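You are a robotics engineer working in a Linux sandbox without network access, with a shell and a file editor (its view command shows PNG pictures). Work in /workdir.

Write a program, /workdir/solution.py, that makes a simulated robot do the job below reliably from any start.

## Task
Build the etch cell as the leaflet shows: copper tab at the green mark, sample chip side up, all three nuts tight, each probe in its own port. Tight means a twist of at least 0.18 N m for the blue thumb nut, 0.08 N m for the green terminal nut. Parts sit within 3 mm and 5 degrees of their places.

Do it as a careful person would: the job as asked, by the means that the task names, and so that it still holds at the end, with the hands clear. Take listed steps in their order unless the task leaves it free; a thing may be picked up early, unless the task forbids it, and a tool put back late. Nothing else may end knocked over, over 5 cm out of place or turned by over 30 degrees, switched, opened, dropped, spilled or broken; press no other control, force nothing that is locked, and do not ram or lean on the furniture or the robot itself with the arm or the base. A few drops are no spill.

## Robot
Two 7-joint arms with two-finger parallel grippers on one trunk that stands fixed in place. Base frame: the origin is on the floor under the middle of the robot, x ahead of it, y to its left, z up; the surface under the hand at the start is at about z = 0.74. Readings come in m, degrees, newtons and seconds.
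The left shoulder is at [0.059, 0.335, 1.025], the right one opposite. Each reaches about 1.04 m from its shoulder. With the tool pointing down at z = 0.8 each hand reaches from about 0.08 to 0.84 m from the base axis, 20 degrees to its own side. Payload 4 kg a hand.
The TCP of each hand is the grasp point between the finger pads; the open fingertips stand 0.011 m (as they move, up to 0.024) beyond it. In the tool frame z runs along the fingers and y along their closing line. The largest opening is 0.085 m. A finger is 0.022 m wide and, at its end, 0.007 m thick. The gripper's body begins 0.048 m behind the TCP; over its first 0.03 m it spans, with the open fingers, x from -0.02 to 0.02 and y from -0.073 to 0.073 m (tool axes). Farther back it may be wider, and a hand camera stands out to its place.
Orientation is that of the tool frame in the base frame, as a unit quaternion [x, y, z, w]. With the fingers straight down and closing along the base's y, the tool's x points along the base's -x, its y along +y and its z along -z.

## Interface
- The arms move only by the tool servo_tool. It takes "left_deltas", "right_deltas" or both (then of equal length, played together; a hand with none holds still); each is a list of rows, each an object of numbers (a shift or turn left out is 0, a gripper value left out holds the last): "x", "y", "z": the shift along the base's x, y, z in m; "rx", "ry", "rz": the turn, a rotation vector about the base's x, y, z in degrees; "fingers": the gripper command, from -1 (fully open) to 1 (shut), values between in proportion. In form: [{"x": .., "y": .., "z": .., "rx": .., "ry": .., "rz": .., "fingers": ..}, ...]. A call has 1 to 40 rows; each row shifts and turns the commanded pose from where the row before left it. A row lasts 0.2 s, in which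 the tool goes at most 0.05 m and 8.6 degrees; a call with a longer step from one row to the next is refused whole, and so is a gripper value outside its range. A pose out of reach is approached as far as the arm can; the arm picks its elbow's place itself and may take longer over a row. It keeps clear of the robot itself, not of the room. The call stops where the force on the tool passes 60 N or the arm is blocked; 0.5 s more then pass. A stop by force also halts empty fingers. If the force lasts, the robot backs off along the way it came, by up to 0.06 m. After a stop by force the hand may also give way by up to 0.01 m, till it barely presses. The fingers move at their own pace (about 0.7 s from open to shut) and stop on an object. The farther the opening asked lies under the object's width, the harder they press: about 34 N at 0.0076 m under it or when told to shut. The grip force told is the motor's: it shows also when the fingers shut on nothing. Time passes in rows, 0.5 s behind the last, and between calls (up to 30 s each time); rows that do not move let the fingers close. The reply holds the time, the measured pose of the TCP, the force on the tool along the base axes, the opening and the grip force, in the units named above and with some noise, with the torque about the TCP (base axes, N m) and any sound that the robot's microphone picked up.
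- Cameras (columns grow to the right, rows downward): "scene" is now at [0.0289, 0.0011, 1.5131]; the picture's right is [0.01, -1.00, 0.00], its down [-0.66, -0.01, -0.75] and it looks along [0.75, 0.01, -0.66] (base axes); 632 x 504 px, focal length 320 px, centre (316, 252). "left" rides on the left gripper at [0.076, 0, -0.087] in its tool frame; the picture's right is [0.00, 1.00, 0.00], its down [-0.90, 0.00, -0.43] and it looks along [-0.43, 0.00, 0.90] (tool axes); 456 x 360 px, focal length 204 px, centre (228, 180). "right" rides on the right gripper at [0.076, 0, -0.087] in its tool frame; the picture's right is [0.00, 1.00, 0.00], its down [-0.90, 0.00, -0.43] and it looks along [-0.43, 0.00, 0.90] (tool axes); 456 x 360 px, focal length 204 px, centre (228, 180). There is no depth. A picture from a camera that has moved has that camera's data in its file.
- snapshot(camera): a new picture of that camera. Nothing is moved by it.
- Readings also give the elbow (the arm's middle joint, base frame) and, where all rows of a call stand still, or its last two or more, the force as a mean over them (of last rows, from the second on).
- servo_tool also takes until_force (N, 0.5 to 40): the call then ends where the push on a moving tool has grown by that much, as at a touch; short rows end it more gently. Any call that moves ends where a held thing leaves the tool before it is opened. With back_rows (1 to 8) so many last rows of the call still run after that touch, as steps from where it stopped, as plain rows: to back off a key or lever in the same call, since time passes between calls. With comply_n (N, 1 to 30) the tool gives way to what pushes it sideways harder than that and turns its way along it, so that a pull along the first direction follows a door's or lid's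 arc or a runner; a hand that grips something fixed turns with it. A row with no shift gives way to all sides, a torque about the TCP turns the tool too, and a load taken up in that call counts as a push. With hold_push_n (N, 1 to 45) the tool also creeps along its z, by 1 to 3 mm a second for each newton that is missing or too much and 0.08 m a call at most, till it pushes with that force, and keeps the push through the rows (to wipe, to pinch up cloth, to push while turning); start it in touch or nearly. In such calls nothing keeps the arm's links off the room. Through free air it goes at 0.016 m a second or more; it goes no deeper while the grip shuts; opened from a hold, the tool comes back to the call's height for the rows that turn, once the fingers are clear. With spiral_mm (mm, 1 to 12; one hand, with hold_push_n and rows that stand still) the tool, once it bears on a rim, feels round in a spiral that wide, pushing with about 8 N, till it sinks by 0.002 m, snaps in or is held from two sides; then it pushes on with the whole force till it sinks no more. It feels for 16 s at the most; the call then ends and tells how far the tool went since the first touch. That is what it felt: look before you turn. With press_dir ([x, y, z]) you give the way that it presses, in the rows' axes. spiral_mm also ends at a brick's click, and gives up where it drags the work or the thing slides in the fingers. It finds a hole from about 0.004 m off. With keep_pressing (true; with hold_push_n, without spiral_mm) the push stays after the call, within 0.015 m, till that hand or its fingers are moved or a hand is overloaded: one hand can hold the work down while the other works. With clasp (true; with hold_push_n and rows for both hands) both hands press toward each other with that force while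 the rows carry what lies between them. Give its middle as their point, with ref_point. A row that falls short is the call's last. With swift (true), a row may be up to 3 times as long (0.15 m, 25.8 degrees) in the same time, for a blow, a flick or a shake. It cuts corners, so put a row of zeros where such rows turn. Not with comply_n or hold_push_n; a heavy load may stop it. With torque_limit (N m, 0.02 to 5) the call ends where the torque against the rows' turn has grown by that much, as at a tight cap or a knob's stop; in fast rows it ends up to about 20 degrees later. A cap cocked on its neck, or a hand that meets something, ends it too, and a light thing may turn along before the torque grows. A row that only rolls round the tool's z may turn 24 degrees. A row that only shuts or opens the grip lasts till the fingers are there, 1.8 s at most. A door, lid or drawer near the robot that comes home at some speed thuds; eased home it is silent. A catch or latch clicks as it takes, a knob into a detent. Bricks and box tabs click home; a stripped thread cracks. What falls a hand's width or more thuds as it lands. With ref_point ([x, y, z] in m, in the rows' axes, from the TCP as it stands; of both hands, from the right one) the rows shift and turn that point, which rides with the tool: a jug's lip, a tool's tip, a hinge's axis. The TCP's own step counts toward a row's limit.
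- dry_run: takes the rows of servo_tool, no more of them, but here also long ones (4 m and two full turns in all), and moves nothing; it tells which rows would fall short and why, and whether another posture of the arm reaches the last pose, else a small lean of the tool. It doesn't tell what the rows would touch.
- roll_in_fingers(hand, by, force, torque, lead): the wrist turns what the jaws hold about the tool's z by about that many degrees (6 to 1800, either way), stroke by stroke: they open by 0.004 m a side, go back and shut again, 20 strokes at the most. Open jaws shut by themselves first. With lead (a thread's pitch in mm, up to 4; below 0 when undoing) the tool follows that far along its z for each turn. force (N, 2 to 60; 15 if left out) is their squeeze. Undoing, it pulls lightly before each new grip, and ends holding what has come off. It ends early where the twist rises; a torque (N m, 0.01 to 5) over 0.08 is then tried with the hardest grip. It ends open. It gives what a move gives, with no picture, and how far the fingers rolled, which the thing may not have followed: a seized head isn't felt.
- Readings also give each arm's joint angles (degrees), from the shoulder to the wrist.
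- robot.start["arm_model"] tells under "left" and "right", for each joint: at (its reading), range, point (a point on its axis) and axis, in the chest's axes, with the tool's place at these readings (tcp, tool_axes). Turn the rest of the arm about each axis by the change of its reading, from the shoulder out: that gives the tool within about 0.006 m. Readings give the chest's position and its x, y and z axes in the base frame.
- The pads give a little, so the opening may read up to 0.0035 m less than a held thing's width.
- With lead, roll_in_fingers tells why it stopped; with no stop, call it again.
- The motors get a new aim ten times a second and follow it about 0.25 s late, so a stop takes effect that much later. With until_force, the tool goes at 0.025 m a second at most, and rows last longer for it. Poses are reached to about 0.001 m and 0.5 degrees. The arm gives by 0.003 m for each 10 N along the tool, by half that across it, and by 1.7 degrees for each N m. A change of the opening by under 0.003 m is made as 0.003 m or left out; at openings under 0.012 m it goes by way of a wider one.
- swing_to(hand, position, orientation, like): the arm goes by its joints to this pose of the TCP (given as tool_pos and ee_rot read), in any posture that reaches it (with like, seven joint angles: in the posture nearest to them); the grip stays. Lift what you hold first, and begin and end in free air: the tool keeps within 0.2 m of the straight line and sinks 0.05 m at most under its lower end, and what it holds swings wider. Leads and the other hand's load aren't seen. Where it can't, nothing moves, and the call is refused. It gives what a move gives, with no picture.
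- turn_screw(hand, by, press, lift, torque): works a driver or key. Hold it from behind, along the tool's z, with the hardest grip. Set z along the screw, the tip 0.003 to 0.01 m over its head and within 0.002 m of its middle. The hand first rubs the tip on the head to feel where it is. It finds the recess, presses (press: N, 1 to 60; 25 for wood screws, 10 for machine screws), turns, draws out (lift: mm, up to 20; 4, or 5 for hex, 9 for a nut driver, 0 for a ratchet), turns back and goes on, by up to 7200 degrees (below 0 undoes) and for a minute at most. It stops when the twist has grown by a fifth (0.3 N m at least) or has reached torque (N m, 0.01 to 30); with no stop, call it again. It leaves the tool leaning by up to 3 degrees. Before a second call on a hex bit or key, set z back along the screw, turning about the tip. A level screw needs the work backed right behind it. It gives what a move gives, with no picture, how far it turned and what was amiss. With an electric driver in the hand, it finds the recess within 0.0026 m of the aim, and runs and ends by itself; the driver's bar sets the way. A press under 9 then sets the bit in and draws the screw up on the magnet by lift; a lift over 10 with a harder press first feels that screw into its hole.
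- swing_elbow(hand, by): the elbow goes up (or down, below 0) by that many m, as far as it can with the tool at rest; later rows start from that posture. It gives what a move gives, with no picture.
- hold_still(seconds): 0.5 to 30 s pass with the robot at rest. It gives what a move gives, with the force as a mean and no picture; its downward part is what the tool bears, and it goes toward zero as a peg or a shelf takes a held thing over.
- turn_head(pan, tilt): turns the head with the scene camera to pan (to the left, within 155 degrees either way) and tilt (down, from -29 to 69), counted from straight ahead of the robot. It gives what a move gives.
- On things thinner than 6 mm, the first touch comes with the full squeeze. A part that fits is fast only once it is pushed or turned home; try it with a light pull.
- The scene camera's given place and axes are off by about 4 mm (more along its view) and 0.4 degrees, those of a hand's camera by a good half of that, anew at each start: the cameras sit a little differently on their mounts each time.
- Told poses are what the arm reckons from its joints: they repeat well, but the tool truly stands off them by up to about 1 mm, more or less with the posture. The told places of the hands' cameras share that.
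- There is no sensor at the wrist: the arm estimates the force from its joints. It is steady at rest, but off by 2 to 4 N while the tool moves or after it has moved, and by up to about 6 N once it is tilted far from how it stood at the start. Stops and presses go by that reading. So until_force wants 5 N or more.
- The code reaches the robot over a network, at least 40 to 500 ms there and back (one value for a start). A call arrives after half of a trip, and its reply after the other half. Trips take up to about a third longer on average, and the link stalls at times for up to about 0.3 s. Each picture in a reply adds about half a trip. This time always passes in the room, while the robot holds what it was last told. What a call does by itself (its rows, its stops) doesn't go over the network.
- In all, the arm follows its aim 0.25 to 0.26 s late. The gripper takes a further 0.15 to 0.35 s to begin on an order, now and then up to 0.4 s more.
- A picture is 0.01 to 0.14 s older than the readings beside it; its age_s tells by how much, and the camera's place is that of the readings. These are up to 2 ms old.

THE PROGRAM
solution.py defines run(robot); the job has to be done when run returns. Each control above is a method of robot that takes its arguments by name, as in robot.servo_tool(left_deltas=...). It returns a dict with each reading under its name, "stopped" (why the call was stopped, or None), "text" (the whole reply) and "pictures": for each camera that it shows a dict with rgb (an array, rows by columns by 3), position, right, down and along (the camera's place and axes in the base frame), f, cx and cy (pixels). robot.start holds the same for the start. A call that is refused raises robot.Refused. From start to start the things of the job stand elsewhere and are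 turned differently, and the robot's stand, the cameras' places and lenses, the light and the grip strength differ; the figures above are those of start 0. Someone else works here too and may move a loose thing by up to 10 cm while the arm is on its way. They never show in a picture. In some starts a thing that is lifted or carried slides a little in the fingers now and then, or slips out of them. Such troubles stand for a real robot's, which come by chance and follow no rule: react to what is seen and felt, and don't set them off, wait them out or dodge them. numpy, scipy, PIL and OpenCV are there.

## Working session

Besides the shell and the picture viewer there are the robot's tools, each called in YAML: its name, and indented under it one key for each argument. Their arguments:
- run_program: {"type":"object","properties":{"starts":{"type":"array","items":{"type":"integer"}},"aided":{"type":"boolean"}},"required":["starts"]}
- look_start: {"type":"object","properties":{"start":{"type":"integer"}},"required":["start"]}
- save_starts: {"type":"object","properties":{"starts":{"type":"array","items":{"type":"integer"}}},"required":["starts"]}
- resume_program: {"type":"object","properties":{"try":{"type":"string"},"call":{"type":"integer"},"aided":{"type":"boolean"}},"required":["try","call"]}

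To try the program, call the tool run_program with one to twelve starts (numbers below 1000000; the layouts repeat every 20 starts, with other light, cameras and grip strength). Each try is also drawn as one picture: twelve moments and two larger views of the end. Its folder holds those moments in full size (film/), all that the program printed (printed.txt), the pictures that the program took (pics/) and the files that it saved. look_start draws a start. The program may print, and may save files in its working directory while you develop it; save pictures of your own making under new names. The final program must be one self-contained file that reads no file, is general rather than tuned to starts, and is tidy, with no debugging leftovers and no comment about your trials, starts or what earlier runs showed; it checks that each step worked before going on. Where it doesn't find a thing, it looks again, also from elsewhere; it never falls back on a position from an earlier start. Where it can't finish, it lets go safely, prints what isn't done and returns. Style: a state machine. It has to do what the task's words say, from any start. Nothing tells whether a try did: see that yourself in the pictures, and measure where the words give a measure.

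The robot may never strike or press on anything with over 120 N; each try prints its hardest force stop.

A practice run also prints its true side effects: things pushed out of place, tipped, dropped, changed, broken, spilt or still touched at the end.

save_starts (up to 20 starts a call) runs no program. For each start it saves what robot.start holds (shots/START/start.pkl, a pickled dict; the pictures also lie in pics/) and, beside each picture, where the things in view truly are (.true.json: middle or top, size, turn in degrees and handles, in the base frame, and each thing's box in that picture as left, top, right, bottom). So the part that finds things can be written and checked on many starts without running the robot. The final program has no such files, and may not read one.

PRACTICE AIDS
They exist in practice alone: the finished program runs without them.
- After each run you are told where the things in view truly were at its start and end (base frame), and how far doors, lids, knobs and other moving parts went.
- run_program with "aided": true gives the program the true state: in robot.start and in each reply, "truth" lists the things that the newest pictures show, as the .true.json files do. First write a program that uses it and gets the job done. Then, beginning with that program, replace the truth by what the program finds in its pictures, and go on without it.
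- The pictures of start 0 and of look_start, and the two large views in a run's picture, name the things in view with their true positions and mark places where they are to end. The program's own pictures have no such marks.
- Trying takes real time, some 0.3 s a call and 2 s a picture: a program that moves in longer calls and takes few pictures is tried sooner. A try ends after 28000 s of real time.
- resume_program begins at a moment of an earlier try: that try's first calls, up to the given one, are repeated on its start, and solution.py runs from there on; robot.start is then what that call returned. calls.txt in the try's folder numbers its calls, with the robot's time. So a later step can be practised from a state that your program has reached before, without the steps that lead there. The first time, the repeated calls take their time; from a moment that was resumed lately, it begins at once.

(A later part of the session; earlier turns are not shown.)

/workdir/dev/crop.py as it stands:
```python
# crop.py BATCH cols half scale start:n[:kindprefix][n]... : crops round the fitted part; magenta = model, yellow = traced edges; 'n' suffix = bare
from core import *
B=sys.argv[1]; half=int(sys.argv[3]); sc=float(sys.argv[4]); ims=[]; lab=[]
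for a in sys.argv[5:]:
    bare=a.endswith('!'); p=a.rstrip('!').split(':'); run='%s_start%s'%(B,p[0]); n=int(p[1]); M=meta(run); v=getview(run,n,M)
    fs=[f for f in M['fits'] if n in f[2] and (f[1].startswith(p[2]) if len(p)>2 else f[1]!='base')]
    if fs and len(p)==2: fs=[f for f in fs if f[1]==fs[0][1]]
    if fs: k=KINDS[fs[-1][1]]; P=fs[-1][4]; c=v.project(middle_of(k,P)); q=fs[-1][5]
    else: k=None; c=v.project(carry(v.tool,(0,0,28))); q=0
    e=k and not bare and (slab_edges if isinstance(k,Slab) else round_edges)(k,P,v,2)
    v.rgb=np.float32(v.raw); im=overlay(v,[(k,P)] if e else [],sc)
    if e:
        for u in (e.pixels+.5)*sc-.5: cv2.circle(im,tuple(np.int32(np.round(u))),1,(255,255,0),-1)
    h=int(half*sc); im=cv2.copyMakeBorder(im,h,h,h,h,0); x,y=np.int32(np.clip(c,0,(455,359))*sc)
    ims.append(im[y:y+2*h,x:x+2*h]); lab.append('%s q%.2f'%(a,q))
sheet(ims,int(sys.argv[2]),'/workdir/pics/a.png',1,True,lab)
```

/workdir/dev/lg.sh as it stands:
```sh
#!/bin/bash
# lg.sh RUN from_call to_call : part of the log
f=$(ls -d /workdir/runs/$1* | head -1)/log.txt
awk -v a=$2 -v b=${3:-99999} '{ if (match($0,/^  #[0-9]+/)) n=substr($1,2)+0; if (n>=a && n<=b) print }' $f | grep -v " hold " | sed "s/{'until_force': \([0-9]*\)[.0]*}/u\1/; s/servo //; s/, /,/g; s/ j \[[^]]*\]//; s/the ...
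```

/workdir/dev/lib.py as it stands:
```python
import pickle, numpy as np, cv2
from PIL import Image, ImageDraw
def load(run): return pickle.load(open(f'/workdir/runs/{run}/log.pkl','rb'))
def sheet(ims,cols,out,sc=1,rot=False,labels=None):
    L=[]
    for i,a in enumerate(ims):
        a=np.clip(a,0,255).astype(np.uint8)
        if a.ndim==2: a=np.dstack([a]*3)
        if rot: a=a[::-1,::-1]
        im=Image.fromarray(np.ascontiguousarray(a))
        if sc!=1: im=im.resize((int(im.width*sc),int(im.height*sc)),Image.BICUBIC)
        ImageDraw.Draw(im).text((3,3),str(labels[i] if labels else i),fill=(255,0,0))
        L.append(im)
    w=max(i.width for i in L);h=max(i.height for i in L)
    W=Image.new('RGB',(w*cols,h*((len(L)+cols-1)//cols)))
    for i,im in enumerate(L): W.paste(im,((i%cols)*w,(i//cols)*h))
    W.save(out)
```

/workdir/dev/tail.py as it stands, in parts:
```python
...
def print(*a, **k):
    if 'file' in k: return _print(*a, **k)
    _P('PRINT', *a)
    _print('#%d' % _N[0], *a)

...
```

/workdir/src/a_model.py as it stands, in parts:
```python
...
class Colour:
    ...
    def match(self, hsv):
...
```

```bash
cd /workdir/dev; ./lg.sh 021_start40 745 790 200 | cut -c1-200
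```

```text
    edge base [746] q1.00 [638.9 -30.4 739.9 y-90.4 t0.0] d(0.28 -0.23 -0.12 | 0.0 0.0 -0.1)
    edge base [746] q1.00 [638.9 -30.4 739.9 y-90.4 t0.0] d(0.28 -0.22 -0.12 | 0.0 0.0 -0.1)
    edge grey lid [743,746] q0.98 [639.0 -30.3 830.1 y-90.5 t0.3] d(-0.23 0.13 0.19 | -0.0 -0.3 -0.3)
== NEXT_STEP grey lid call 746 real 4107
== LOCATE yellow probe call 746 real 4107
  #747 t1872 r n1  pos [633.6,-22.0,937.1] F [-2.3,-1.5,0.6] open 85.1 gf 0 
  #748 t1876 r n21  pos [769.6,-269.0,906.5] F [-4.0,-0.6,0.6] open 85.1 gf 0 
  #751 t1882 r n17  pos [760.2,-263.1,905.9] F [-2.2,0.6,1.1] open 85.1 gf 0 
    round yellow probe [753,750] q0.91 [761.6 -272.8 750.0 y-89.2 t0.0] d(1.46 -1.24 0.00 | 0.0 0.0 -0.0)
    patch yellow probe [753,750] q0.94 [761.7 -273.2 750.3 y-89.2 t0.0] d(0.32 0.11 0.32 | 0.0 0.0 -0.0)
== CHOOSE yellow probe call 753 real 4118
  #754 dry every row is in reach
== PICK yellow probe call 754 real 4119
    plan right seat grip (-1.21 0.00 -71.83 | 0.0 5.0 0.0) take [760.6 -273.5 821.8 y-149.2 t5.0] leave [638.7 -66.0 873.7 y-89.2 t5.0]
  #755 t1886 r n1  pos [760.2,-263.2,906.2] F [-1.8,0.5,1.0] open 23.9 gf 0 
  #756 t1891 r n18  pos [760.9,-273.6,854.5] F [-3.4,-0.5,2.3] open 23.9 gf 0 
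    round yellow probe [758] q0.88 [762.0 -272.4 750.0 y-149.2 t0.0] d(-0.56 -0.15 0.00 | 0.0 0.0 -0.0)
  #759 t1895 r n7 u7 pos [761.1,-273.8,827.3] F [-2.6,-0.5,1.4] open 23.9 gf 0 
  #760 t1896 r n4 u7 pos [761.4,-273.8,821.9] F [-1.5,-0.1,1.1] open 23.9 gf 0 
  #761 t1898 r n1  pos [761.5,-272.5,822.2] F [-1.7,-0.4,1.1] open 14.1 gf 38 
  #762 t1900 r n7  pos [761.7,-272.1,877.6] F [-1.9,-0.5,-0.2] open 14.1 gf 38 
    edge yellow probe [764] q0.00 [761.8 -272.4 805.0 y-149.2 t0.1] d(0.00 0.00 0.00 | 0.0 0.0 -0.0)
    edge yellow probe [764] q0.00 [761.8 -272.4 805.0 y-149.2 t0.1] d(0.00 0.00 0.00 | 0.0 0.0 -0.0)
    edge yellow probe [764] q0.00 [762.1 -272.2 801.0 y-149.2 t0.1] d(0.00 0.00 0.00 | 0.0 0.0 -0.0)
    edge yellow probe [764] q0.00 [761.5 -272.6 809.0 y-149.2 t0.1] d(0.00 0.00 0.00 | 0.0 0.0 -0.0)
    edge yellow probe [764] q0.00 [762.4 -272.0 797.0 y-149.2 t0.1] d(-0.00 -0.00 0.00 | 0.0 0.0 -0.0)
PRINT yellow probe: it does not sit in the fingers as it should
== RECOVER yellow probe call 764 real 4137
  #765 t1904 r n10  pos [761.3,-273.2,877.5] F [-1.9,-1.3,2.6] open 14.1 gf 37 
  #766 t1908 r n17 u7 pos [762.1,-273.4,828.6] F [-0.9,-2.0,2.1] open 14.1 gf 37 
  #767 t1910 r n6 u7 pos [761.5,-273.3,822.3] F [-1.9,-1.0,0.7] open 14.1 gf 37 
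  #768 t1912 r n1  pos [761.5,-273.3,822.5] F [-2.4,-1.5,0.7] open 23.6 gf 0 
  #769 t1913 r n4 u7 pos [761.7,-273.1,834.6] F [-2.9,-1.7,-0.5] open 23.6 gf 0 
  #770 t1914 r n3  pos [761.6,-273.3,891.8] F [-3.0,0.6,-0.7] open 23.6 gf 0 
== NEXT_STEP yellow probe call 770 real 4153
== LOCATE yellow probe call 770 real 4153
  #771 t1916 r n1  pos [761.6,-273.3,891.2] F [-3.1,0.4,0.6] open 85.1 gf 0 
  #772 t1920 r n8  pos [770.0,-273.2,907.0] F [-1.6,-0.3,0.2] open 85.1 gf 0 
  #775 t1925 r n17  pos [763.2,-263.8,907.4] F [-2.3,-2.1,2.2] open 85.1 gf 0 
    round yellow probe [777,774] q0.89 [761.8 -273.3 750.0 y-89.2 t0.0] d(1.88 -1.11 0.00 | 0.0 0.0 -0.0)
    patch yellow probe [777,774] q0.94 [761.7 -273.5 750.4 y-89.2 t0.0] d(0.25 -0.01 0.44 | 0.0 0.0 -0.0)
== CHOOSE yellow probe call 777 real 4165
  #778 dry every row is in reach
== PICK yellow probe call 778 real 4166
    plan right seat grip (-1.21 0.00 -71.83 | 0.0 5.0 0.0) take [760.7 -273.9 821.8 y-149.2 t5.0] leave [638.7 -66.0 873.7 y-89.2 t5.0]
  #779 t1929 r n1  pos [763.2,-263.7,907.1] F [-2.5,-1.4,2.0] open 23.6 gf 0 
  #780 t1933 r n15  pos [760.5,-274.1,854.2] F [-0.9,-0.4,2.3] open 23.6 gf 0 
    round yellow probe [782] q0.86 [762.1 -273.0 750.0 y-149.2 t0.0] d(-0.47 -0.07 0.00 | 0.0 0.0 -0.0)
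  #783 t1937 r n7 u7 pos [760.6,-274.2,826.9] F [-2.9,-0.2,1.7] open 23.6 gf 0 
  #784 t1938 r n4 u7 pos [760.5,-274.0,821.4] F [-2.2,-0.9,1.0] open 23.6 gf 0 
  #785 t1940 r n1  pos [760.6,-274.0,821.5] F [-2.0,-1.0,2.0] open 13.7 gf 38 
  #786 t1942 r n7  pos [760.7,-273.7,876.0] F [-2.7,-1.9,0.8] open 13.7 gf 38 
    edge yellow probe [788] q0.00 [762.4 -273.3 804.5 y-149.2 t0.3] d(0.00 0.00 0.00 | 0.0 0.0 0.0)
    edge yellow probe [788] q0.00 [762.4 -273.3 804.5 y-149.2 t0.3] d(0.00 0.00 0.00 | 0.0 0.0 0.0)
    edge yellow probe [788] q0.00 [762.7 -273.1 800.5 y-149.2 t0.3] d(0.00 0.00 0.00 | 0.0 0.0 0.0)
    edge yellow probe [788] q0.00 [762.1 -273.4 808.5 y-149.2 t0.3] d(0.00 0.00 0.00 | 0.0 0.0 0.0)
    edge yellow probe [788] q0.00 [763.0 -272.9 796.5 y-149.2 t0.3] d(0.00 0.00 0.00 | 0.0 0.0 0.0)
PRINT yellow probe: it does not sit in the fingers as it should
== RECOVER yellow probe call 788 real 4184
  #789 t1947 r n11  pos [760.3,-274.4,876.6] F [-2.6,-0.6,2.4] open 13.7 gf 38 
  #790 t1951 r n17 u7 pos [760.8,-274.2,827.3] F [-1.8,0.1,2.1] open 13.7 gf 37 
```

```bash
cd /workdir/dev; grep -h -B1 "PRINT.*does not sit" ../runs/021_start4{4,5,8,9}/log.txt | grep edge | cut -c1-60 | head -20; python3 crop.py 021 3 50 5 40:764:yellow 44:806:black '40:764:yellow!' '44:806:black!'; grep -h "plan.*seat" ../runs/021_start*/log.txt | grep -E "\-7[01]\.|\-6[0-9]\." | cut -c1-140 | awk '{print $5,$7,$10}' | sort | uniq -c
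```

```text
    edge black probe [806] q0.00 [763.4 -311.0 797.0 y-150.1
    edge black probe [830] q0.00 [762.6 -311.0 797.1 y-150.2
    edge black probe [854] q0.00 [762.7 -312.4 796.8 y-150.0
    edge black probe [906] q0.00 [763.3 -312.2 797.2 y-150.2
    edge black probe [930] q0.00 [763.9 -311.0 797.4 y-150.6
    edge black probe [954] q0.00 [764.3 -311.2 797.2 y-150.5
    edge black probe [860] q0.00 [764.1 -360.3 797.5 y-164.7
    edge black probe [884] q0.00 [765.1 -360.4 797.2 y-164.4
    edge black probe [908] q0.00 [763.4 -361.0 796.6 y-164.6
    edge black probe [960] q0.00 [763.5 -361.2 796.7 y-165.3
    edge black probe [983] q0.00 [764.1 -362.4 796.8 y-164.9
    edge black probe [1007] q0.00 [764.1 -363.0 797.3 y-165.
    edge yellow probe [809] q0.00 [762.8 -272.4 797.1 y-149.
    edge yellow probe [833] q0.00 [763.7 -271.8 796.8 y-149.
    edge yellow probe [857] q0.00 [762.7 -271.4 796.8 y-149.
    edge yellow probe [909] q0.00 [762.8 -271.5 797.8 y-150.
    edge yellow probe [933] q0.00 [762.2 -271.8 796.7 y-149.
    edge yellow probe [957] q0.00 [762.4 -271.9 797.4 y-149.
    edge yellow probe [813] q0.00 [763.7 -321.1 796.4 y-150.
    edge yellow probe [837] q0.00 [762.6 -320.6 797.0 y-150.
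      1 (-0.00 -24.74 0.0
      1 (-0.00 -26.93 0.0
      1 (-0.00 -27.62 -0.0
      1 (-0.00 -28.38 0.0
      2 (-0.00 -28.66 0.0
      2 (-0.00 -55.12 -0.0
      1 (-0.90 -23.04 2.5
     31 (-1.21 -71.83 5.0
     14 (-2.41 -71.67 10.0
      2 (-3.27 -23.54 10.0
      3 (-3.59 -71.41 15.0
      1 (-4.75 -71.04 20.0
      1 (2.56 -27.07 -20.0grep: warning: stray \ before -
```

View /workdir/pics/a.png

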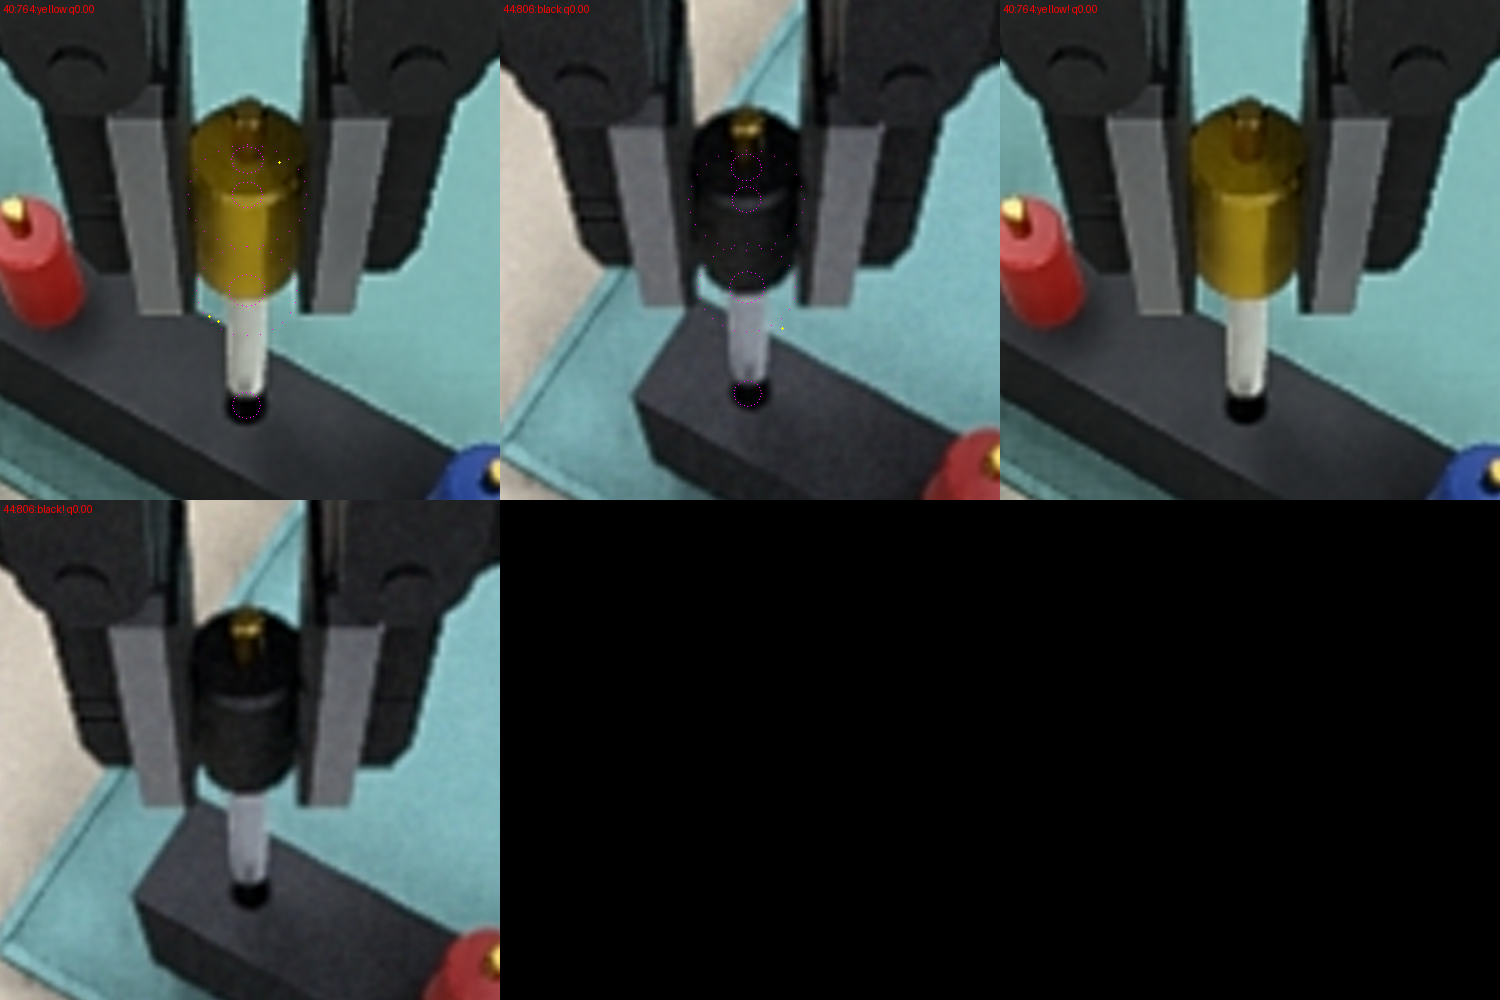

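```bash
cd /workdir/dev; cat slides.py; python3 slides.py 021 2>&1 | tail -40; grep -c spiral_mm ../runs/021*/log.txt
```

```text
# slides.py BATCH : in-hand fits that moved by over 1 mm or 1 degree, or have a low quality
import sys,re,glob
for d in sorted(glob.glob('/workdir/runs/%s_*'%sys.argv[1])):
    state=kind=''; out=[]
    for l in open(d+'/log.txt'):
        m=re.match(r'== (\w+) (.*) call',l)
        if m: state,kind=m.groups(); continue
        m=re.match(r'    edge (.*) \[(\d+)\] q([\d.]+) .* d\((.*)\|(.*)\)',l)
        if m and m[1]==kind and state in('PICK','ALIGN','INSERT','SET_DOWN') and not any(k in kind for k in sys.argv[2:]):
            v=[float(x) for x in (m[4]+m[5]).split()]
            if max(map(abs,v))>1 or float(m[3])<.8: out.append('%s %s %s q%s %s'%(kind[:6],state[:2],m[2],m[3],' '.join('%.1f'%x for x in v)))
    print(d[-7:],' ; '.join(out))
start40 green  PI 481 q1.00 1.1 0.0 0.1 0.0 -0.0 0.0 ; yellow PI 764 q0.00 0.0 0.0 0.0 0.0 0.0 -0.0 ; yellow PI 764 q0.00 0.0 0.0 0.0 0.0 0.0 -0.0 ; yellow PI 764 q0.00 0.0 0.0 0.0 0.0 0.0 -0.0 ; yellow PI 764 q0.00 0.0 0.0 0.0 0.0 0.0 -0.0 ; yellow PI 764 q0.00 -0.0 -0.0 0.0 0.0 0.0 -0.0 ; yellow PI 788 q0.00 0.0 0.0 0.0 0.0 0.0 0.0 ; yellow PI 788 q0.00 0.0 0.0 0.0 0.0 0.0 0.0 ; yellow PI 788 q0.00 0.0 0.0 0.0 0.0 0.0 0.0 ; yellow PI 788 q0.00 0.0 0.0 0.0 0.0 0.0 0.0 ; yellow PI 788 q0.00 0.0 0.0 0.0 0.0 0.0 0.0 ; yellow PI 812 q0.00 0.0 -0.0 0.0 0.0 -0.0 -0.0 ; yellow PI 812 q0.00 0.0 -0.0 0.0 0.0 -0.0 -0.0 ; yellow PI 812 q0.00 -0.0 0.0 0.0 0.0 -0.0 -0.0 ; yellow PI 812 q0.00 -0.0 0.0 0.0 0.0 -0.0 -0.0 ; yellow PI 812 q0.00 -0.0 0.0 0.0 0.0 -0.0 -0.0 ; yellow PI 864 q0.00 0.0 0.0 0.0 0.0 -0.0 -0.0 ; yellow PI 864 q0.00 0.0 0.0 0.0 0.0 -0.0 -0.0 ; yellow PI 864 q0.00 0.0 0.0 0.0 0.0 -0.0 -0.0 ; yellow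 PI 864 q0.00 0.0 0.0 0.0 0.0 -0.0 -0.0 ; yellow PI 864 q0.00 0.0 0.0 -0.0 0.0 -0.0 -0.0 ; yellow PI 888 q0.00 0.0 0.0 0.0 -0.0 0.0 -0.0 ; yellow PI 888 q0.00 0.0 0.0 0.0 -0.0 0.0 -0.0 ; yellow PI 888 q0.00 0.0 0.0 0.0 -0.0 0.0 -0.0 ; yellow PI 888 q0.00 -0.0 0.0 0.0 -0.0 0.0 -0.0 ; yellow PI 888 q0.45 5.1 -0.0 -2.5 0.0 -4.5 0.0 ; yellow PI 912 q0.00 0.0 -0.0 0.0 0.0 -0.0 0.0 ; yellow PI 912 q0.00 0.0 -0.0 0.0 0.0 -0.0 0.0 ; yellow PI 912 q0.00 -0.0 -0.0 0.0 0.0 -0.0 0.0 ; yellow PI 912 q0.00 0.0 0.0 0.0 0.0 -0.0 0.0 ; yellow PI 912 q0.55 6.0 -0.0 -2.6 0.0 -5.3 0.0 ; yellow AL 915 q0.55 -0.2 -0.0 0.0 0.0 -0.0 -0.0 ; yellow AL 915 q0.45 4.2 -0.0 -5.6 -0.0 -4.5 0.0 ; yellow AL 915 q0.64 7.1 -0.0 -2.4 -0.0 -5.9 0.0 ; yellow AL 915 q0.00 -0.0 0.0 -0.0 -0.0 -0.0 0.0 ; yellow AL 915 q0.73 8.7 -0.0 0.5 -0.0 -6.3 0.0 ; yellow IN 921 q0.45 -0.1 -0.0 0.0 -0.0 0.0 -0.0 ; yellow IN 921 q0.45 3.8 -0.0 -1.1 -0.0 -3.1 0.0 ; yellow IN 921 q0.55 6.5 0.0 1.1 -0.0 -4.3 0.0 ; yellow IN 921 q0.36 1.8 -0.0 -4.1 -0.0 -2.5 0.0 ; yellow IN 921 q0.42 11.1 0.0 3.4 -0.0 -6.7 0.0 ; yellow AL 926 q0.00 -0.0 -0.0 0.0 -0.0 0.0 0.0 ; yellow AL 926 q0.00 -0.0 -0.0 0.0 -0.0 0.0 0.0 ; yellow AL 926 q0.00 0.0 0.0 0.0 -0.0 0.0 0.0 ; yellow AL 926 q0.00 0.0 0.0 0.0 -0.0 0.0 0.0 ; yellow AL 926 q0.00 0.0 -0.0 0.0 -0.0 0.0 0.0
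start41 green  AL 543 q0.76 0.0 -0.0 -0.0 -0.0 -0.0 0.0 ; green  AL 543 q0.76 0.1 -0.0 0.0 -0.0 -0.7 0.0 ; green  AL 543 q0.76 0.3 -0.0 3.8 0.0 -1.0 0.0 ; green  AL 543 q0.76 0.0 -0.0 -3.8 0.0 -0.9 0.0 ; green  AL 543 q0.52 -0.2 0.0 -1.6 -0.0 0.2 -0.0 ; yellow AL 796 q0.78 0.0 -0.0 -0.0 0.0 0.0 0.0 ; yellow IN 802 q0.67 -0.1 -0.0 0.0 -0.0 0.0 0.0 ; black  PI 832 q0.78 -0.0 0.0 0.0 0.0 -0.0 -0.0 ; black  AL 835 q0.75 -0.0 0.0 0.0 0.0 -0.0 0.0 ; black  IN 847 q0.75 -0.0 -0.0 0.0 -0.0 0.0 0.0 ; blue p PI 877 q0.67 -0.5 0.0 0.1 -0.0 -0.0 0.0 ; blue p AL 880 q0.67 -0.0 -0.0 0.0 -0.0 -0.0 0.0 ; blue p IN 895 q0.67 0.1 0.0 -0.0 0.0 -0.0 -0.0
start43 white  AL 231 q0.98 -0.1 -0.1 -4.9 -0.2 -0.0 -0.2 ; black  PI 814 q0.00 0.0 0.0 0.0 0.0 -0.0 0.0 ; black  PI 814 q0.00 0.0 0.0 0.0 0.0 -0.0 0.0 ; black  PI 814 q0.00 0.0 -0.0 0.0 0.0 -0.0 0.0 ; black  PI 814 q0.00 0.0 -0.0 0.0 0.0 -0.0 0.0 ; black  PI 814 q0.00 0.0 0.0 0.0 0.0 -0.0 0.0 ; black  PI 838 q0.75 -0.2 0.0 0.0 -0.0 -0.0 -0.0 ; black  AL 841 q0.62 -0.0 0.0 0.0 0.0 -0.0 0.0
start44 blue t SE 361 q1.00 1.5 0.0 -0.0 -0.0 0.0 -0.0 ; blue t SE 361 q1.00 0.0 -0.0 2.1 0.0 0.9 -0.0 ; blue t SE 361 q1.00 0.4 -0.0 5.8 -0.0 -0.0 -0.0 ; blue t SE 361 q1.00 -0.1 -0.0 -1.8 0.0 1.2 -0.0 ; blue t SE 361 q0.56 0.0 0.0 -2.0 -0.0 -0.1 -0.0 ; green  PI 492 q0.83 -2.2 -0.0 -2.2 -0.0 -0.0 -0.0 ; green  PI 492 q0.83 0.5 -0.0 -2.7 -0.0 2.2 -0.0 ; green  PI 492 q0.83 -1.1 -0.0 -0.2 -0.0 1.4 -0.0 ; green  PI 492 q0.00 -1.2 0.0 1.1 0.0 2.6 -0.0 ; green  PI 492 q0.83 -2.7 -0.0 2.4 -0.0 0.7 -0.0 ; green  SE 496 q0.57 0.3 -0.0 0.3 0.0 0.0 0.0 ; green  SE 496 q0.89 -1.9 0.0 1.8 0.0 0.1 0.0 ; green  SE 496 q0.90 -6.0 0.0 4.3 0.0 4.9 0.0 ; green  SE 496 q0.89 -7.3 0.0 7.2 0.0 0.0 0.0 ; yellow AL 767 q0.75 0.3 -0.0 -0.1 -0.0 -0.0 -0.0 ; yellow IN 776 q0.75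 -0.0 -0.0 0.0 -0.0 0.0 -0.0 ; black  PI 806 q0.00 -0.0 0.0 0.0 -0.0 0.0 0.0 ; black  PI 806 q0.00 -0.0 0.0 0.0 -0.0 0.0 0.0 ; black  PI 806 q0.00 -0.0 -0.0 -0.0 -0.0 0.0 0.0 ; black  PI 806 q0.00 -0.0 -0.0 0.0 -0.0 0.0 0.0 ; black  PI 806 q0.00 -0.0 -0.0 -0.0 -0.0 0.0 0.0 ; black  PI 830 q0.00 0.0 0.0 0.0 0.0 -0.0 0.0 ; black  PI 830 q0.00 0.0 0.0 0.0 0.0 -0.0 0.0 ; black  PI 830 q0.00 0.0 0.0 0.0 0.0 -0.0 0.0 ; black  PI 830 q0.00 0.0 -0.0 0.0 0.0 -0.0 0.0 ; black  PI 830 q0.00 0.0 0.0 0.0 0.0 -0.0 0.0 ; black  PI 854 q0.00 0.0 0.0 -0.0 0.0 -0.0 -0.0 ; black  PI 854 q0.00 0.0 0.0 -0.0 0.0 -0.0 -0.0 ; black  PI 854 q0.00 0.0 0.0 0.0 0.0 -0.0 -0.0 ; black  PI 854 q0.00 0.0 0.0 0.0 0.0 -0.0 -0.0 ; black  PI 854 q0.00 0.0 0.0 0.0 0.0 -0.0 -0.0 ; black  PI 906 q0.00 0.0 0.0 0.0 -0.0 -0.0 0.0 ; black  PI 906 q0.00 0.0 0.0 0.0 -0.0 -0.0 0.0 ; black  PI 906 q0.00 0.0 -0.0 0.0 -0.0 -0.0 0.0 ; black  PI 906 q0.00 0.0 0.0 0.0 -0.0 -0.0 0.0 ; black  PI 906 q0.00 0.0 -0.0 0.0 -0.0 -0.0 0.0 ; black  PI 930 q0.00 0.0 0.0 0.0 -0.0 -0.0 -0.0 ; black  PI 930 q0.00 0.0 0.0 0.0 -0.0 -0.0 -0.0 ; black  PI 930 q0.00 -0.0 0.0 0.0 -0.0 -0.0 -0.0 ; black  PI 930 q0.00 -0.0 0.0 0.0 -0.0 -0.0 -0.0 ; black  PI 930 q0.00 0.0 0.0 0.0 -0.0 -0.0 -0.0 ; black  PI 954 q0.00 -0.0 -0.0 0.0 -0.0 0.0 0.0 ; black  PI 954 q0.00 -0.0 -0.0 0.0 -0.0 0.0 0.0 ; black  PI 954 q0.00 0.0 0.0 0.0 -0.0 0.0 0.0 ; black  PI 954 q0.00 -0.0 0.0 0.0 -0.0 0.0 0.0 ; black  PI 954 q0.00 0.0 0.0 0.0 -0.0 0.0 0.0
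start45 grey l AL 783 q0.94 0.1 -0.1 -7.2 -0.3 0.0 -0.3 ; yellow AL 824 q0.62 0.0 -0.1 -0.0 0.0 -0.0 0.0 ; yellow AL 824 q0.89 2.2 -0.1 0.2 -0.0 -2.1 0.0 ; yellow AL 824 q0.00 0.0 0.0 0.0 0.0 0.0 0.0 ; yellow AL 824 q0.89 3.6 -0.0 -2.7 -0.0 -4.4 0.0 ; yellow AL 824 q0.00 0.0 0.0 0.0 0.0 0.0 0.0 ; yellow IN 830 q0.78 -0.1 -0.0 0.0 -0.0 -0.0 -0.0 ; black  PI 860 q0.00 -0.0 -0.0 0.0 0.0 0.0 0.0 ; black  PI 860 q0.00 -0.0 -0.0 0.0 0.0 0.0 0.0 ; black  PI 860 q0.00 -0.0 0.0 -0.0 0.0 0.0 0.0 ; black  PI 860 q0.00 0.0 -0.0 0.0 0.0 0.0 0.0 ; black  PI 860 q0.00 0.0 0.0 -0.0 0.0 0.0 0.0 ; black  PI 884 q0.00 0.0 -0.0 -0.0 -0.0 -0.0 -0.0 ; black  PI 884 q0.00 0.0 -0.0 -0.0 -0.0 -0.0 -0.0 ; black  PI 884 q0.00 -0.0 0.0 0.0 -0.0 -0.0 -0.0 ; black  PI 884 q0.00 0.0 -0.0 0.0 -0.0 -0.0 -0.0 ; black  PI 884 q0.00 0.0 0.0 0.0 -0.0 -0.0 -0.0 ; black  PI 908 q0.00 -0.0 0.0 0.0 0.0 -0.0 0.0 ; black  PI 908 q0.00 -0.0 0.0 0.0 0.0 -0.0 0.0 ; black  PI 908 q0.00 0.0 0.0 0.0 0.0 -0.0 0.0 ; black  PI 908 q0.00 0.0 0.0 0.0 0.0 -0.0 0.0 ; black  PI 908 q0.00 -0.0 0.0 0.0 0.0 -0.0 0.0 ; black  PI 960 q0.00 -0.0 0.0 0.0 -0.0 -0.0 0.0 ; black  PI 960 q0.00 -0.0 0.0 0.0 -0.0 -0.0 0.0 ; black  PI 960 q0.00 -0.0 0.0 0.0 -0.0 -0.0 0.0 ; black  PI 960 q0.00 0.0 0.0 -0.0 -0.0 -0.0 0.0 ; black  PI 960 q0.00 0.0 0.0 0.0 -0.0 -0.0 0.0 ; black  PI 983 q0.00 0.0 -0.0 0.0 0.0 -0.0 -0.0 ; black  PI 983 q0.00 0.0 -0.0 0.0 0.0 -0.0 -0.0 ; black  PI 983 q0.00 0.0 -0.0 0.0 0.0 -0.0 -0.0 ; black  PI 983 q0.00 0.0 -0.0 0.0 0.0 -0.0 -0.0 ; black  PI 983 q0.00 0.0 -0.0 0.0 0.0 -0.0 -0.0 ; black  PI 1007 q0.00 0.0 0.0 0.0 0.0 0.0 0.0 ; black  PI 1007 q0.00 0.0 0.0 0.0 0.0 0.0 0.0 ; black  PI 1007 q0.00 0.0 0.0 0.0 0.0 0.0 0.0 ; black  PI 1007 q0.00 0.0 -0.0 0.0 0.0 0.0 0.0 ; black  PI 1007 q0.00 0.0 0.0 0.0 0.0 0.0 0.0
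start46 
start48 yellow PI 809 q0.00 0.0 0.0 0.0 -0.0 0.0 0.0 ; yellow PI 809 q0.00 0.0 0.0 0.0 -0.0 0.0 0.0 ; yellow PI 809 q0.00 0.0 0.0 0.0 -0.0 0.0 0.0 ; yellow PI 809 q0.00 0.0 -0.0 0.0 -0.0 0.0 0.0 ; yellow PI 809 q0.00 0.0 0.0 0.0 -0.0 0.0 0.0 ; yellow PI 833 q0.00 0.0 0.0 0.0 0.0 0.0 -0.0 ; yellow PI 833 q0.00 0.0 0.0 0.0 0.0 0.0 -0.0 ; yellow PI 833 q0.00 -0.0 -0.0 -0.0 0.0 0.0 -0.0 ; yellow PI 833 q0.00 -0.0 0.0 0.0 0.0 0.0 -0.0 ; yellow PI 833 q0.00 0.0 0.0 0.0 0.0 0.0 -0.0 ; yellow PI 857 q0.00 0.0 0.0 0.0 0.0 -0.0 -0.0 ; yellow PI 857 q0.00 0.0 0.0 0.0 0.0 -0.0 -0.0 ; yellow PI 857 q0.00 0.0 -0.0 0.0 0.0 -0.0 -0.0 ; yellow PI 857 q0.00 0.0 0.0 -0.0 0.0 -0.0 -0.0 ; yellow PI 857 q0.00 0.0 0.0 0.0 0.0 -0.0 -0.0 ; yellow PI 909 q0.00 0.0 0.0 0.0 -0.0 0.0 0.0 ; yellow PI 909 q0.00 0.0 0.0 0.0 -0.0 0.0 0.0 ; yellow PI 909 q0.00 -0.0 0.0 0.0 -0.0 0.0 0.0 ; yellow PI 909 q0.00 -0.0 0.0 0.0 -0.0 0.0 0.0 ; yellow PI 909 q0.00 0.0 0.0 0.0 -0.0 0.0 0.0 ; yellow PI 933 q0.00 0.0 -0.0 0.0 0.0 -0.0 0.0 ; yellow PI 933 q0.00 0.0 -0.0 0.0 0.0 -0.0 0.0 ; yellow PI 933 q0.00 0.0 0.0 0.0 0.0 -0.0 0.0 ; yellow PI 933 q0.00 0.0 0.0 0.0 0.0 -0.0 0.0 ; yellow PI 933 q0.00 0.0 0.0 0.0 0.0 -0.0 0.0 ; yellow PI 957 q0.00 0.0 0.0 0.0 -0.0 -0.0 0.0 ; yellow PI 957 q0.00 0.0 0.0 0.0 -0.0 -0.0 0.0 ; yellow PI 957 q0.00 0.0 0.0 0.0 -0.0 -0.0 0.0 ; yellow PI 957 q0.00 0.0 0.0 0.0 -0.0 -0.0 0.0 ; yellow PI 957 q0.00 -0.0 0.0 0.0 -0.0 -0.0 0.0
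start49 copper AL 75 q0.88 -1.9 0.1 -2.8 -0.2 2.1 0.1 ; black  PI 218 q0.86 -0.4 -0.4 1.4 -0.9 0.9 0.1 ; black  AL 221 q0.95 0.1 0.3 -1.3 0.5 -0.9 -0.2 ; orange PI 315 q1.00 1.1 0.0 0.0 -0.0 -0.0 -0.0 ; yellow PI 813 q0.00 0.0 0.0 0.0 -0.0 -0.0 0.0 ; yellow PI 813 q0.00 0.0 0.0 0.0 -0.0 -0.0 0.0 ; yellow PI 813 q0.00 0.0 0.0 0.0 -0.0 -0.0 0.0 ; yellow PI 813 q0.00 0.0 0.0 0.0 -0.0 -0.0 0.0 ; yellow PI 813 q0.00 0.0 0.0 -0.0 -0.0 -0.0 0.0 ; yellow PI 837 q0.00 -0.0 -0.0 0.0 0.0 0.0 -0.0 ; yellow PI 837 q0.00 -0.0 -0.0 0.0 0.0 0.0 -0.0 ; yellow PI 837 q0.00 0.0 -0.0 0.0 0.0 0.0 -0.0 ; yellow PI 837 q0.00 0.0 0.0 0.0 0.0 0.0 -0.0 ; yellow PI 837 q0.00 -0.0 -0.0 0.0 0.0 0.0 -0.0 ; yellow PI 861 q0.00 0.0 -0.0 0.0 -0.0 0.0 -0.0 ; yellow PI 861 q0.00 0.0 -0.0 0.0 -0.0 0.0 -0.0 ; yellow PI 861 q1.00 3.9 -0.0 2.7 -0.0 -2.6 -0.0 ; yellow PI 861 q0.00 -0.0 0.0 -0.0 -0.0 0.0 -0.0 ; yellow PI 861 q0.00 -0.0 0.0 0.0 -0.0 0.0 -0.0 ; black  PI 906 q0.78 -0.4 -0.0 0.1 -0.0 -0.0 0.0 ; black  AL 909 q0.78 -0.0 0.0 0.0 -0.0 0.0 0.0 ; black  IN 915 q0.78 -0.1 -0.0 0.0 -0.0 0.0 -0.0 ; blue p PI 945 q0.00 -0.0 0.0 0.0 0.0 -0.0 0.0 ; blue p PI 945 q0.00 -0.0 0.0 0.0 0.0 -0.0 0.0 ; blue p PI 945 q1.00 4.6 -0.0 2.6 0.0 -3.2 0.0 ; blue p PI 945 q0.00 0.0 0.0 0.0 0.0 -0.0 0.0 ; blue p PI 945 q0.00 0.0 0.0 0.0 0.0 -0.0 0.0 ; red pr PI 984 q0.00 -0.0 0.0 0.0 0.0 -0.0 0.0 ; red pr PI 984 q0.00 -0.0 0.0 0.0 0.0 -0.0 0.0 ; red pr PI 984 q0.00 0.0 0.0 0.0 0.0 -0.0 0.0 ; red pr PI 984 q0.00 -0.0 0.0 0.0 0.0 -0.0 0.0 ; red pr PI 984 q0.00 0.0 -0.0 -0.0 0.0 -0.0 0.0 ; red pr PI 1008 q0.00 0.0 0.0 -0.0 -0.0 -0.0 -0.0 ; red pr PI 1008 q0.00 0.0 0.0 -0.0 -0.0 -0.0 -0.0 ; red pr PI 1008 q0.64 4.5 -0.0 2.9 0.0 -3.1 0.0 ; red pr PI 1008 q0.00 0.0 0.0 0.0 -0.0 -0.0 -0.0 ; red pr PI 1008 q0.00 0.0 0.0 0.0 -0.0 -0.0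 -0.0
start50 black  PI 848 q0.75 -0.1 -0.0 0.0 0.0 -0.0 0.0 ; black  AL 851 q0.62 0.0 0.0 -0.0 -0.0 -0.0 0.0 ; blue p PI 887 q0.78 -0.4 0.0 0.1 0.0 0.0 0.0
start52 
start57 
start58 green  PI 521 q0.73 -0.2 0.0 0.2 0.0 0.0 0.0 ; green  PI 521 q1.00 -2.1 -0.0 -2.2 0.0 4.7 0.0 ; green  PI 521 q1.00 0.7 -0.0 -0.4 0.0 3.4 0.0 ; green  PI 521 q1.00 -5.0 -0.0 -4.2 0.0 6.1 0.0 ; green  PI 521 q1.00 3.5 -0.0 0.8 0.0 1.2 -0.0 ; yellow PI 793 q0.78 -0.7 0.0 0.1 0.0 -0.0 -0.0 ; yellow AL 796 q0.78 -0.0 -0.0 0.0 0.0 -0.0 0.0 ; black  PI 832 q1.00 -1.1 0.0 0.3 -0.0 0.0 -0.0
../runs/021_start40/log.txt:0
../runs/021_start41/log.txt:0
../runs/021_start43/log.txt:0
../runs/021_start44/log.txt:0
../runs/021_start45/log.txt:0
../runs/021_start46/log.txt:0
../runs/021_start48/log.txt:0
../runs/021_start49/log.txt:4
../runs/021_start50/log.txt:0
../runs/021_start52/log.txt:0
../runs/021_start57/log.txt:0
../runs/021_start58/log.txt:0
```

```bash
cd /workdir/dev; awk '/== PICK yellow probe/,/== NEXT_STEP yellow/' ../runs/021_start41/log.txt | grep -v " hold " | sed 's/ j \[[^]]*\]//' | cut -c1-190; cat core.py
```

```text
== PICK yellow probe call 783 real 3786
    plan right seat grip (-2.41 0.00 -71.67 | 0.0 10.0 0.0) take [760.5 -275.6 821.7 y-135.2 t10.0] leave [668.0 -66.8 873.7 y-90.2 t10.0]
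  #784 t1820 servo r n1  pos [759.8, -264.6, 906.9] F [-0.9, -3.3, -0.2] open 24.9 gf 0 
  #785 t1824 servo r n17  pos [759.7, -274.9, 853.3] F [-0.9, 0.0, -1.4] open 24.4 gf 0 
    round yellow probe [787] q0.89 [762.4 -273.6 750.0 y-135.2 t0.0] d(-0.30 -0.10 0.00 | 0.0 0.0 -0.0)
  #788 t1827 servo r n7 {'until_force': 7.0} pos [760.9, -275.5, 826.5] F [-0.9, -1.1, 0.4] open 24.4 gf 0 
  #789 t1828 servo r n4 {'until_force': 7.0} pos [761.2, -275.6, 821.6] F [-1.6, -2.8, -1.5] open 24.9 gf 0 
  #790 t1830 servo r n1  pos [761.2, -275.6, 821.6] F [-1.7, -2.8, -1.3] open 14.0 gf 31 
  #791 t1832 servo r n7  pos [761.2, -275.3, 876.2] F [0.2, -1.3, -2.9] open 14.0 gf 31 
    edge yellow probe [793] q0.89 [762.8 -273.7 805.7 y-135.4 t0.0] d(-0.30 0.01 0.05 | -0.0 -0.0 0.0)
== ALIGN yellow probe call 793 real 3801
  #794 t1837 servo r n18  pos [668.4, -66.7, 932.2] F [-1.2, -1.3, -1.9] open 14.0 gf 31 
    edge yellow probe [796] q0.78 [668.2 -64.2 860.4 y-90.5 t0.0] d(0.03 -0.01 -0.00 | 0.0 0.0 0.0)
    edge base [796] q1.00 [667.3 -29.4 739.6 y-89.7 t0.0] d(-0.21 0.33 -0.42 | 0.0 0.0 0.0)
    edge base [796] q1.00 [667.3 -29.4 739.6 y-89.7 t0.0] d(-0.21 0.33 -0.42 | 0.0 0.0 0.0)
    edge grey lid [796] q0.98 [668.1 -29.5 829.6 y-90.1 t0.0] d(-0.23 -0.26 0.00 | 0.0 0.0 -0.0)
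  #797 t1840 servo r n3 {'until_force': 7.0} pos [667.9, -66.2, 922.6] F [-0.5, -0.9, 0.6] open 14.0 gf 31 
    edge base [799] q1.00 [667.2 -29.5 739.6 y-89.7 t0.0] d(0.10 -0.12 -0.42 | 0.0 0.0 0.0)
    edge base [799] q1.00 [667.2 -29.5 739.6 y-89.7 t0.0] d(0.09 -0.12 -0.42 | 0.0 0.0 0.0)
    edge grey lid [799] q0.95 [668.0 -29.6 829.6 y-90.1 t0.0] d(0.04 0.00 0.00 | 0.0 0.0 -0.1)
== INSERT yellow probe call 799 real 3811
  #800 t1844 servo r n11 {'until_force': 7.0} pos [667.8, -66.1, 910.0] F [0.0, -0.5, -0.5] open 14.0 gf 31 
    edge yellow probe [802] q0.67 [668.0 -63.6 839.0 y-90.1 t0.1] d(-0.11 -0.00 0.02 | -0.0 0.0 0.0)
  #803 t1848 servo r n12 {'until_force': 9} pos [668.1, -66.0, 876.4] F [0.5, 0.1, -0.2] open 14.0 gf 31 
  #804 t1849 servo r n4 {'until_force': 7.0} pos [668.0, -66.1, 873.4] F [-0.8, -1.1, 0.7] open 14.0 gf 31 
  #805 t1850 servo r n1  pos [668.0, -66.4, 873.2] F [-0.4, -1.3, 0.1] open 23.5 gf 0 
  #806 t1852 servo r n4 {'until_force': 7.0} pos [668.1, -66.3, 885.9] F [0.3, -2.4, -1.8] open 23.5 gf 0 
== CHECK yellow probe call 806 real 3848
  #807 t1853 servo r n3  pos [667.8, -65.9, 922.4] F [0.1, -1.4, -3.3] open 23.5 gf 0 
  #808 t1854 servo r n1  pos [667.9, -66.3, 922.2] F [0.1, -1.5, -2.2] open 85.1 gf 0 
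  #809 t1858 servo r n13  pos [676.2, -57.4, 956.7] F [-1.6, -1.4, -1.0] open 85.1 gf 0 
  #812 t1863 servo r n17  pos [662.6, -55.9, 957.6] F [-2.0, -1.9, -1.0] open 85.1 gf 0 
    edge base [814] q1.00 [667.0 -29.4 739.8 y-89.7 t0.0] d(-0.10 -0.14 -0.20 | 0.0 0.0 -0.0)
    edge base [814] q1.00 [667.0 -29.4 739.8 y-89.7 t0.0] d(-0.10 -0.14 -0.20 | 0.0 0.0 -0.0)
    edge yellow probe [811, 814] q1.00 [667.8 -64.5 801.6 y-90.1 t0.3] d(0.45 0.01 -0.25 | -0.2 -0.2 0.0)
== NEXT_STEP yellow probe call 814 real 3858
import os,glob
os.environ['OMP_NUM_THREADS']='1'
exec(compile(''.join(open(f).read() for f in sorted(glob.glob('/workdir/src/*.py'))),'/workdir/dev/cell_all.py','exec'))
open('/workdir/dev/cell_all.py','w').write(''.join(open(f).read() for f in sorted(glob.glob('/workdir/src/*.py'))))
import pickle,json,time
from lib import sheet,load
np.set_printoptions(precision=2,suppress=True,linewidth=200)
def overlay(view,items,sc=2):
    im=cv2.resize(view.rgb,None,fx=sc,fy=sc,interpolation=cv2.INTER_CUBIC).clip(0,255).astype(np.uint8).copy()
    for kind,pose in items:
        if pose is None: continue
        P=edge_samples(kind)[0] if isinstance(kind,Slab) else kind.hull()
        for u in (view.project(carry(pose,P))+.5)*sc-.5:
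            if 0<=u[0]<im.shape[1]-1 and 0<=u[1]<im.shape[0]-1: im[int(round(u[1])),int(round(u[0]))]=(255,0,255)
    return im
def ps(T): return 'None' if T is None else '[%.1f %.1f %.1f yaw %.1f tilt %.1f]'%(*T[:3,3],yaw_of(T),tilt_of(T))

import sys
def rundir(n): return sorted(glob.glob('/workdir/runs/%03d_*'%n))[0] if isinstance(n,int) else glob.glob('/workdir/runs/'+n+'*')[0]
def meta(run): return pickle.load(open(rundir(run)+'/meta.pkl','rb'))
def getview(run,n,M=None):
    d=rundir(run); p,tcp,name,opening=pickle.load(open('%s/views/%03d.pkl'%(d,n),'rb'))
    p['rgb']=cv2.imread('%s/views/%03d.png'%(d,n))[...,::-1]
    v=View(p,tcp,(M or meta(run))['mounts'][name],opening); v.n=n; v.raw=p['rgb']; return v
KINDS={k.name:k for k in [BASE,PLATE_TRAY,CELL_TRAY,LEAFLET]+[s.kind for s in STEPS]}
```

```bash
cd /workdir/dev; cat > t20.py <<'EOF'
# slides of slabs in the fingers, with the grip's pitch
import sys,re,glob
for d in sorted(glob.glob('/workdir/runs/0[12]*_*')):
    state=kind=''; grip=''
    try: L=open(d+'/log.txt')
    except: continue
    for l in L:
        m=re.match(r'== (\w+) (.*) call',l)
        if m: state,kind=m.groups(); continue
        m=re.match(r'    plan (\w+) \w+ grip \((.*)\) take',l)
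        if m: grip=m[2]
        m=re.match(r'    edge (.*) \[(\d+)\] q([\d.]+) .* d\((.*)\|(.*)\)',l)
        if m and m[1]==kind and state in('PICK','ALIGN','SET_DOWN') and ('plate' in kind or 'body' in kind or 'lid' in kind):
            v=[float(x) for x in (m[4]+m[5]).split()]
            if max(map(abs,v))>2 and float(m[3])>.8: print(d[-12:],kind[:6],state[:2],m[2],m[3],v,'grip',grip)
EOF
python3 t20.py
```

```text
/018_start21 copper AL 75 1.00 [-0.57, 0.16, -3.74, 0.8, 4.6, 0.0] grip 27.00 -0.00 -23.62 | -0.0 -0.0 -180.0
/018_start39 grey l AL 702 0.89 [2.01, -0.02, 1.09, -0.1, 0.8, -0.1] grip -0.00 -0.00 -27.62 | -0.0 -0.0 -180.0
/021_start43 white  AL 231 0.98 [-0.07, -0.11, -4.93, -0.2, -0.0, -0.2] grip -0.00 -0.00 -55.12 | -0.0 -0.0 -180.0
/021_start45 grey l AL 783 0.94 [0.05, -0.08, -7.25, -0.3, 0.0, -0.3] grip -0.00 -0.00 -27.62 | -0.0 -0.0 -180.0
/021_start49 copper AL 75 0.88 [-1.85, 0.06, -2.82, -0.2, 2.1, 0.1] grip 27.00 -0.00 -23.62 | -0.0 -0.0 -180.0
```

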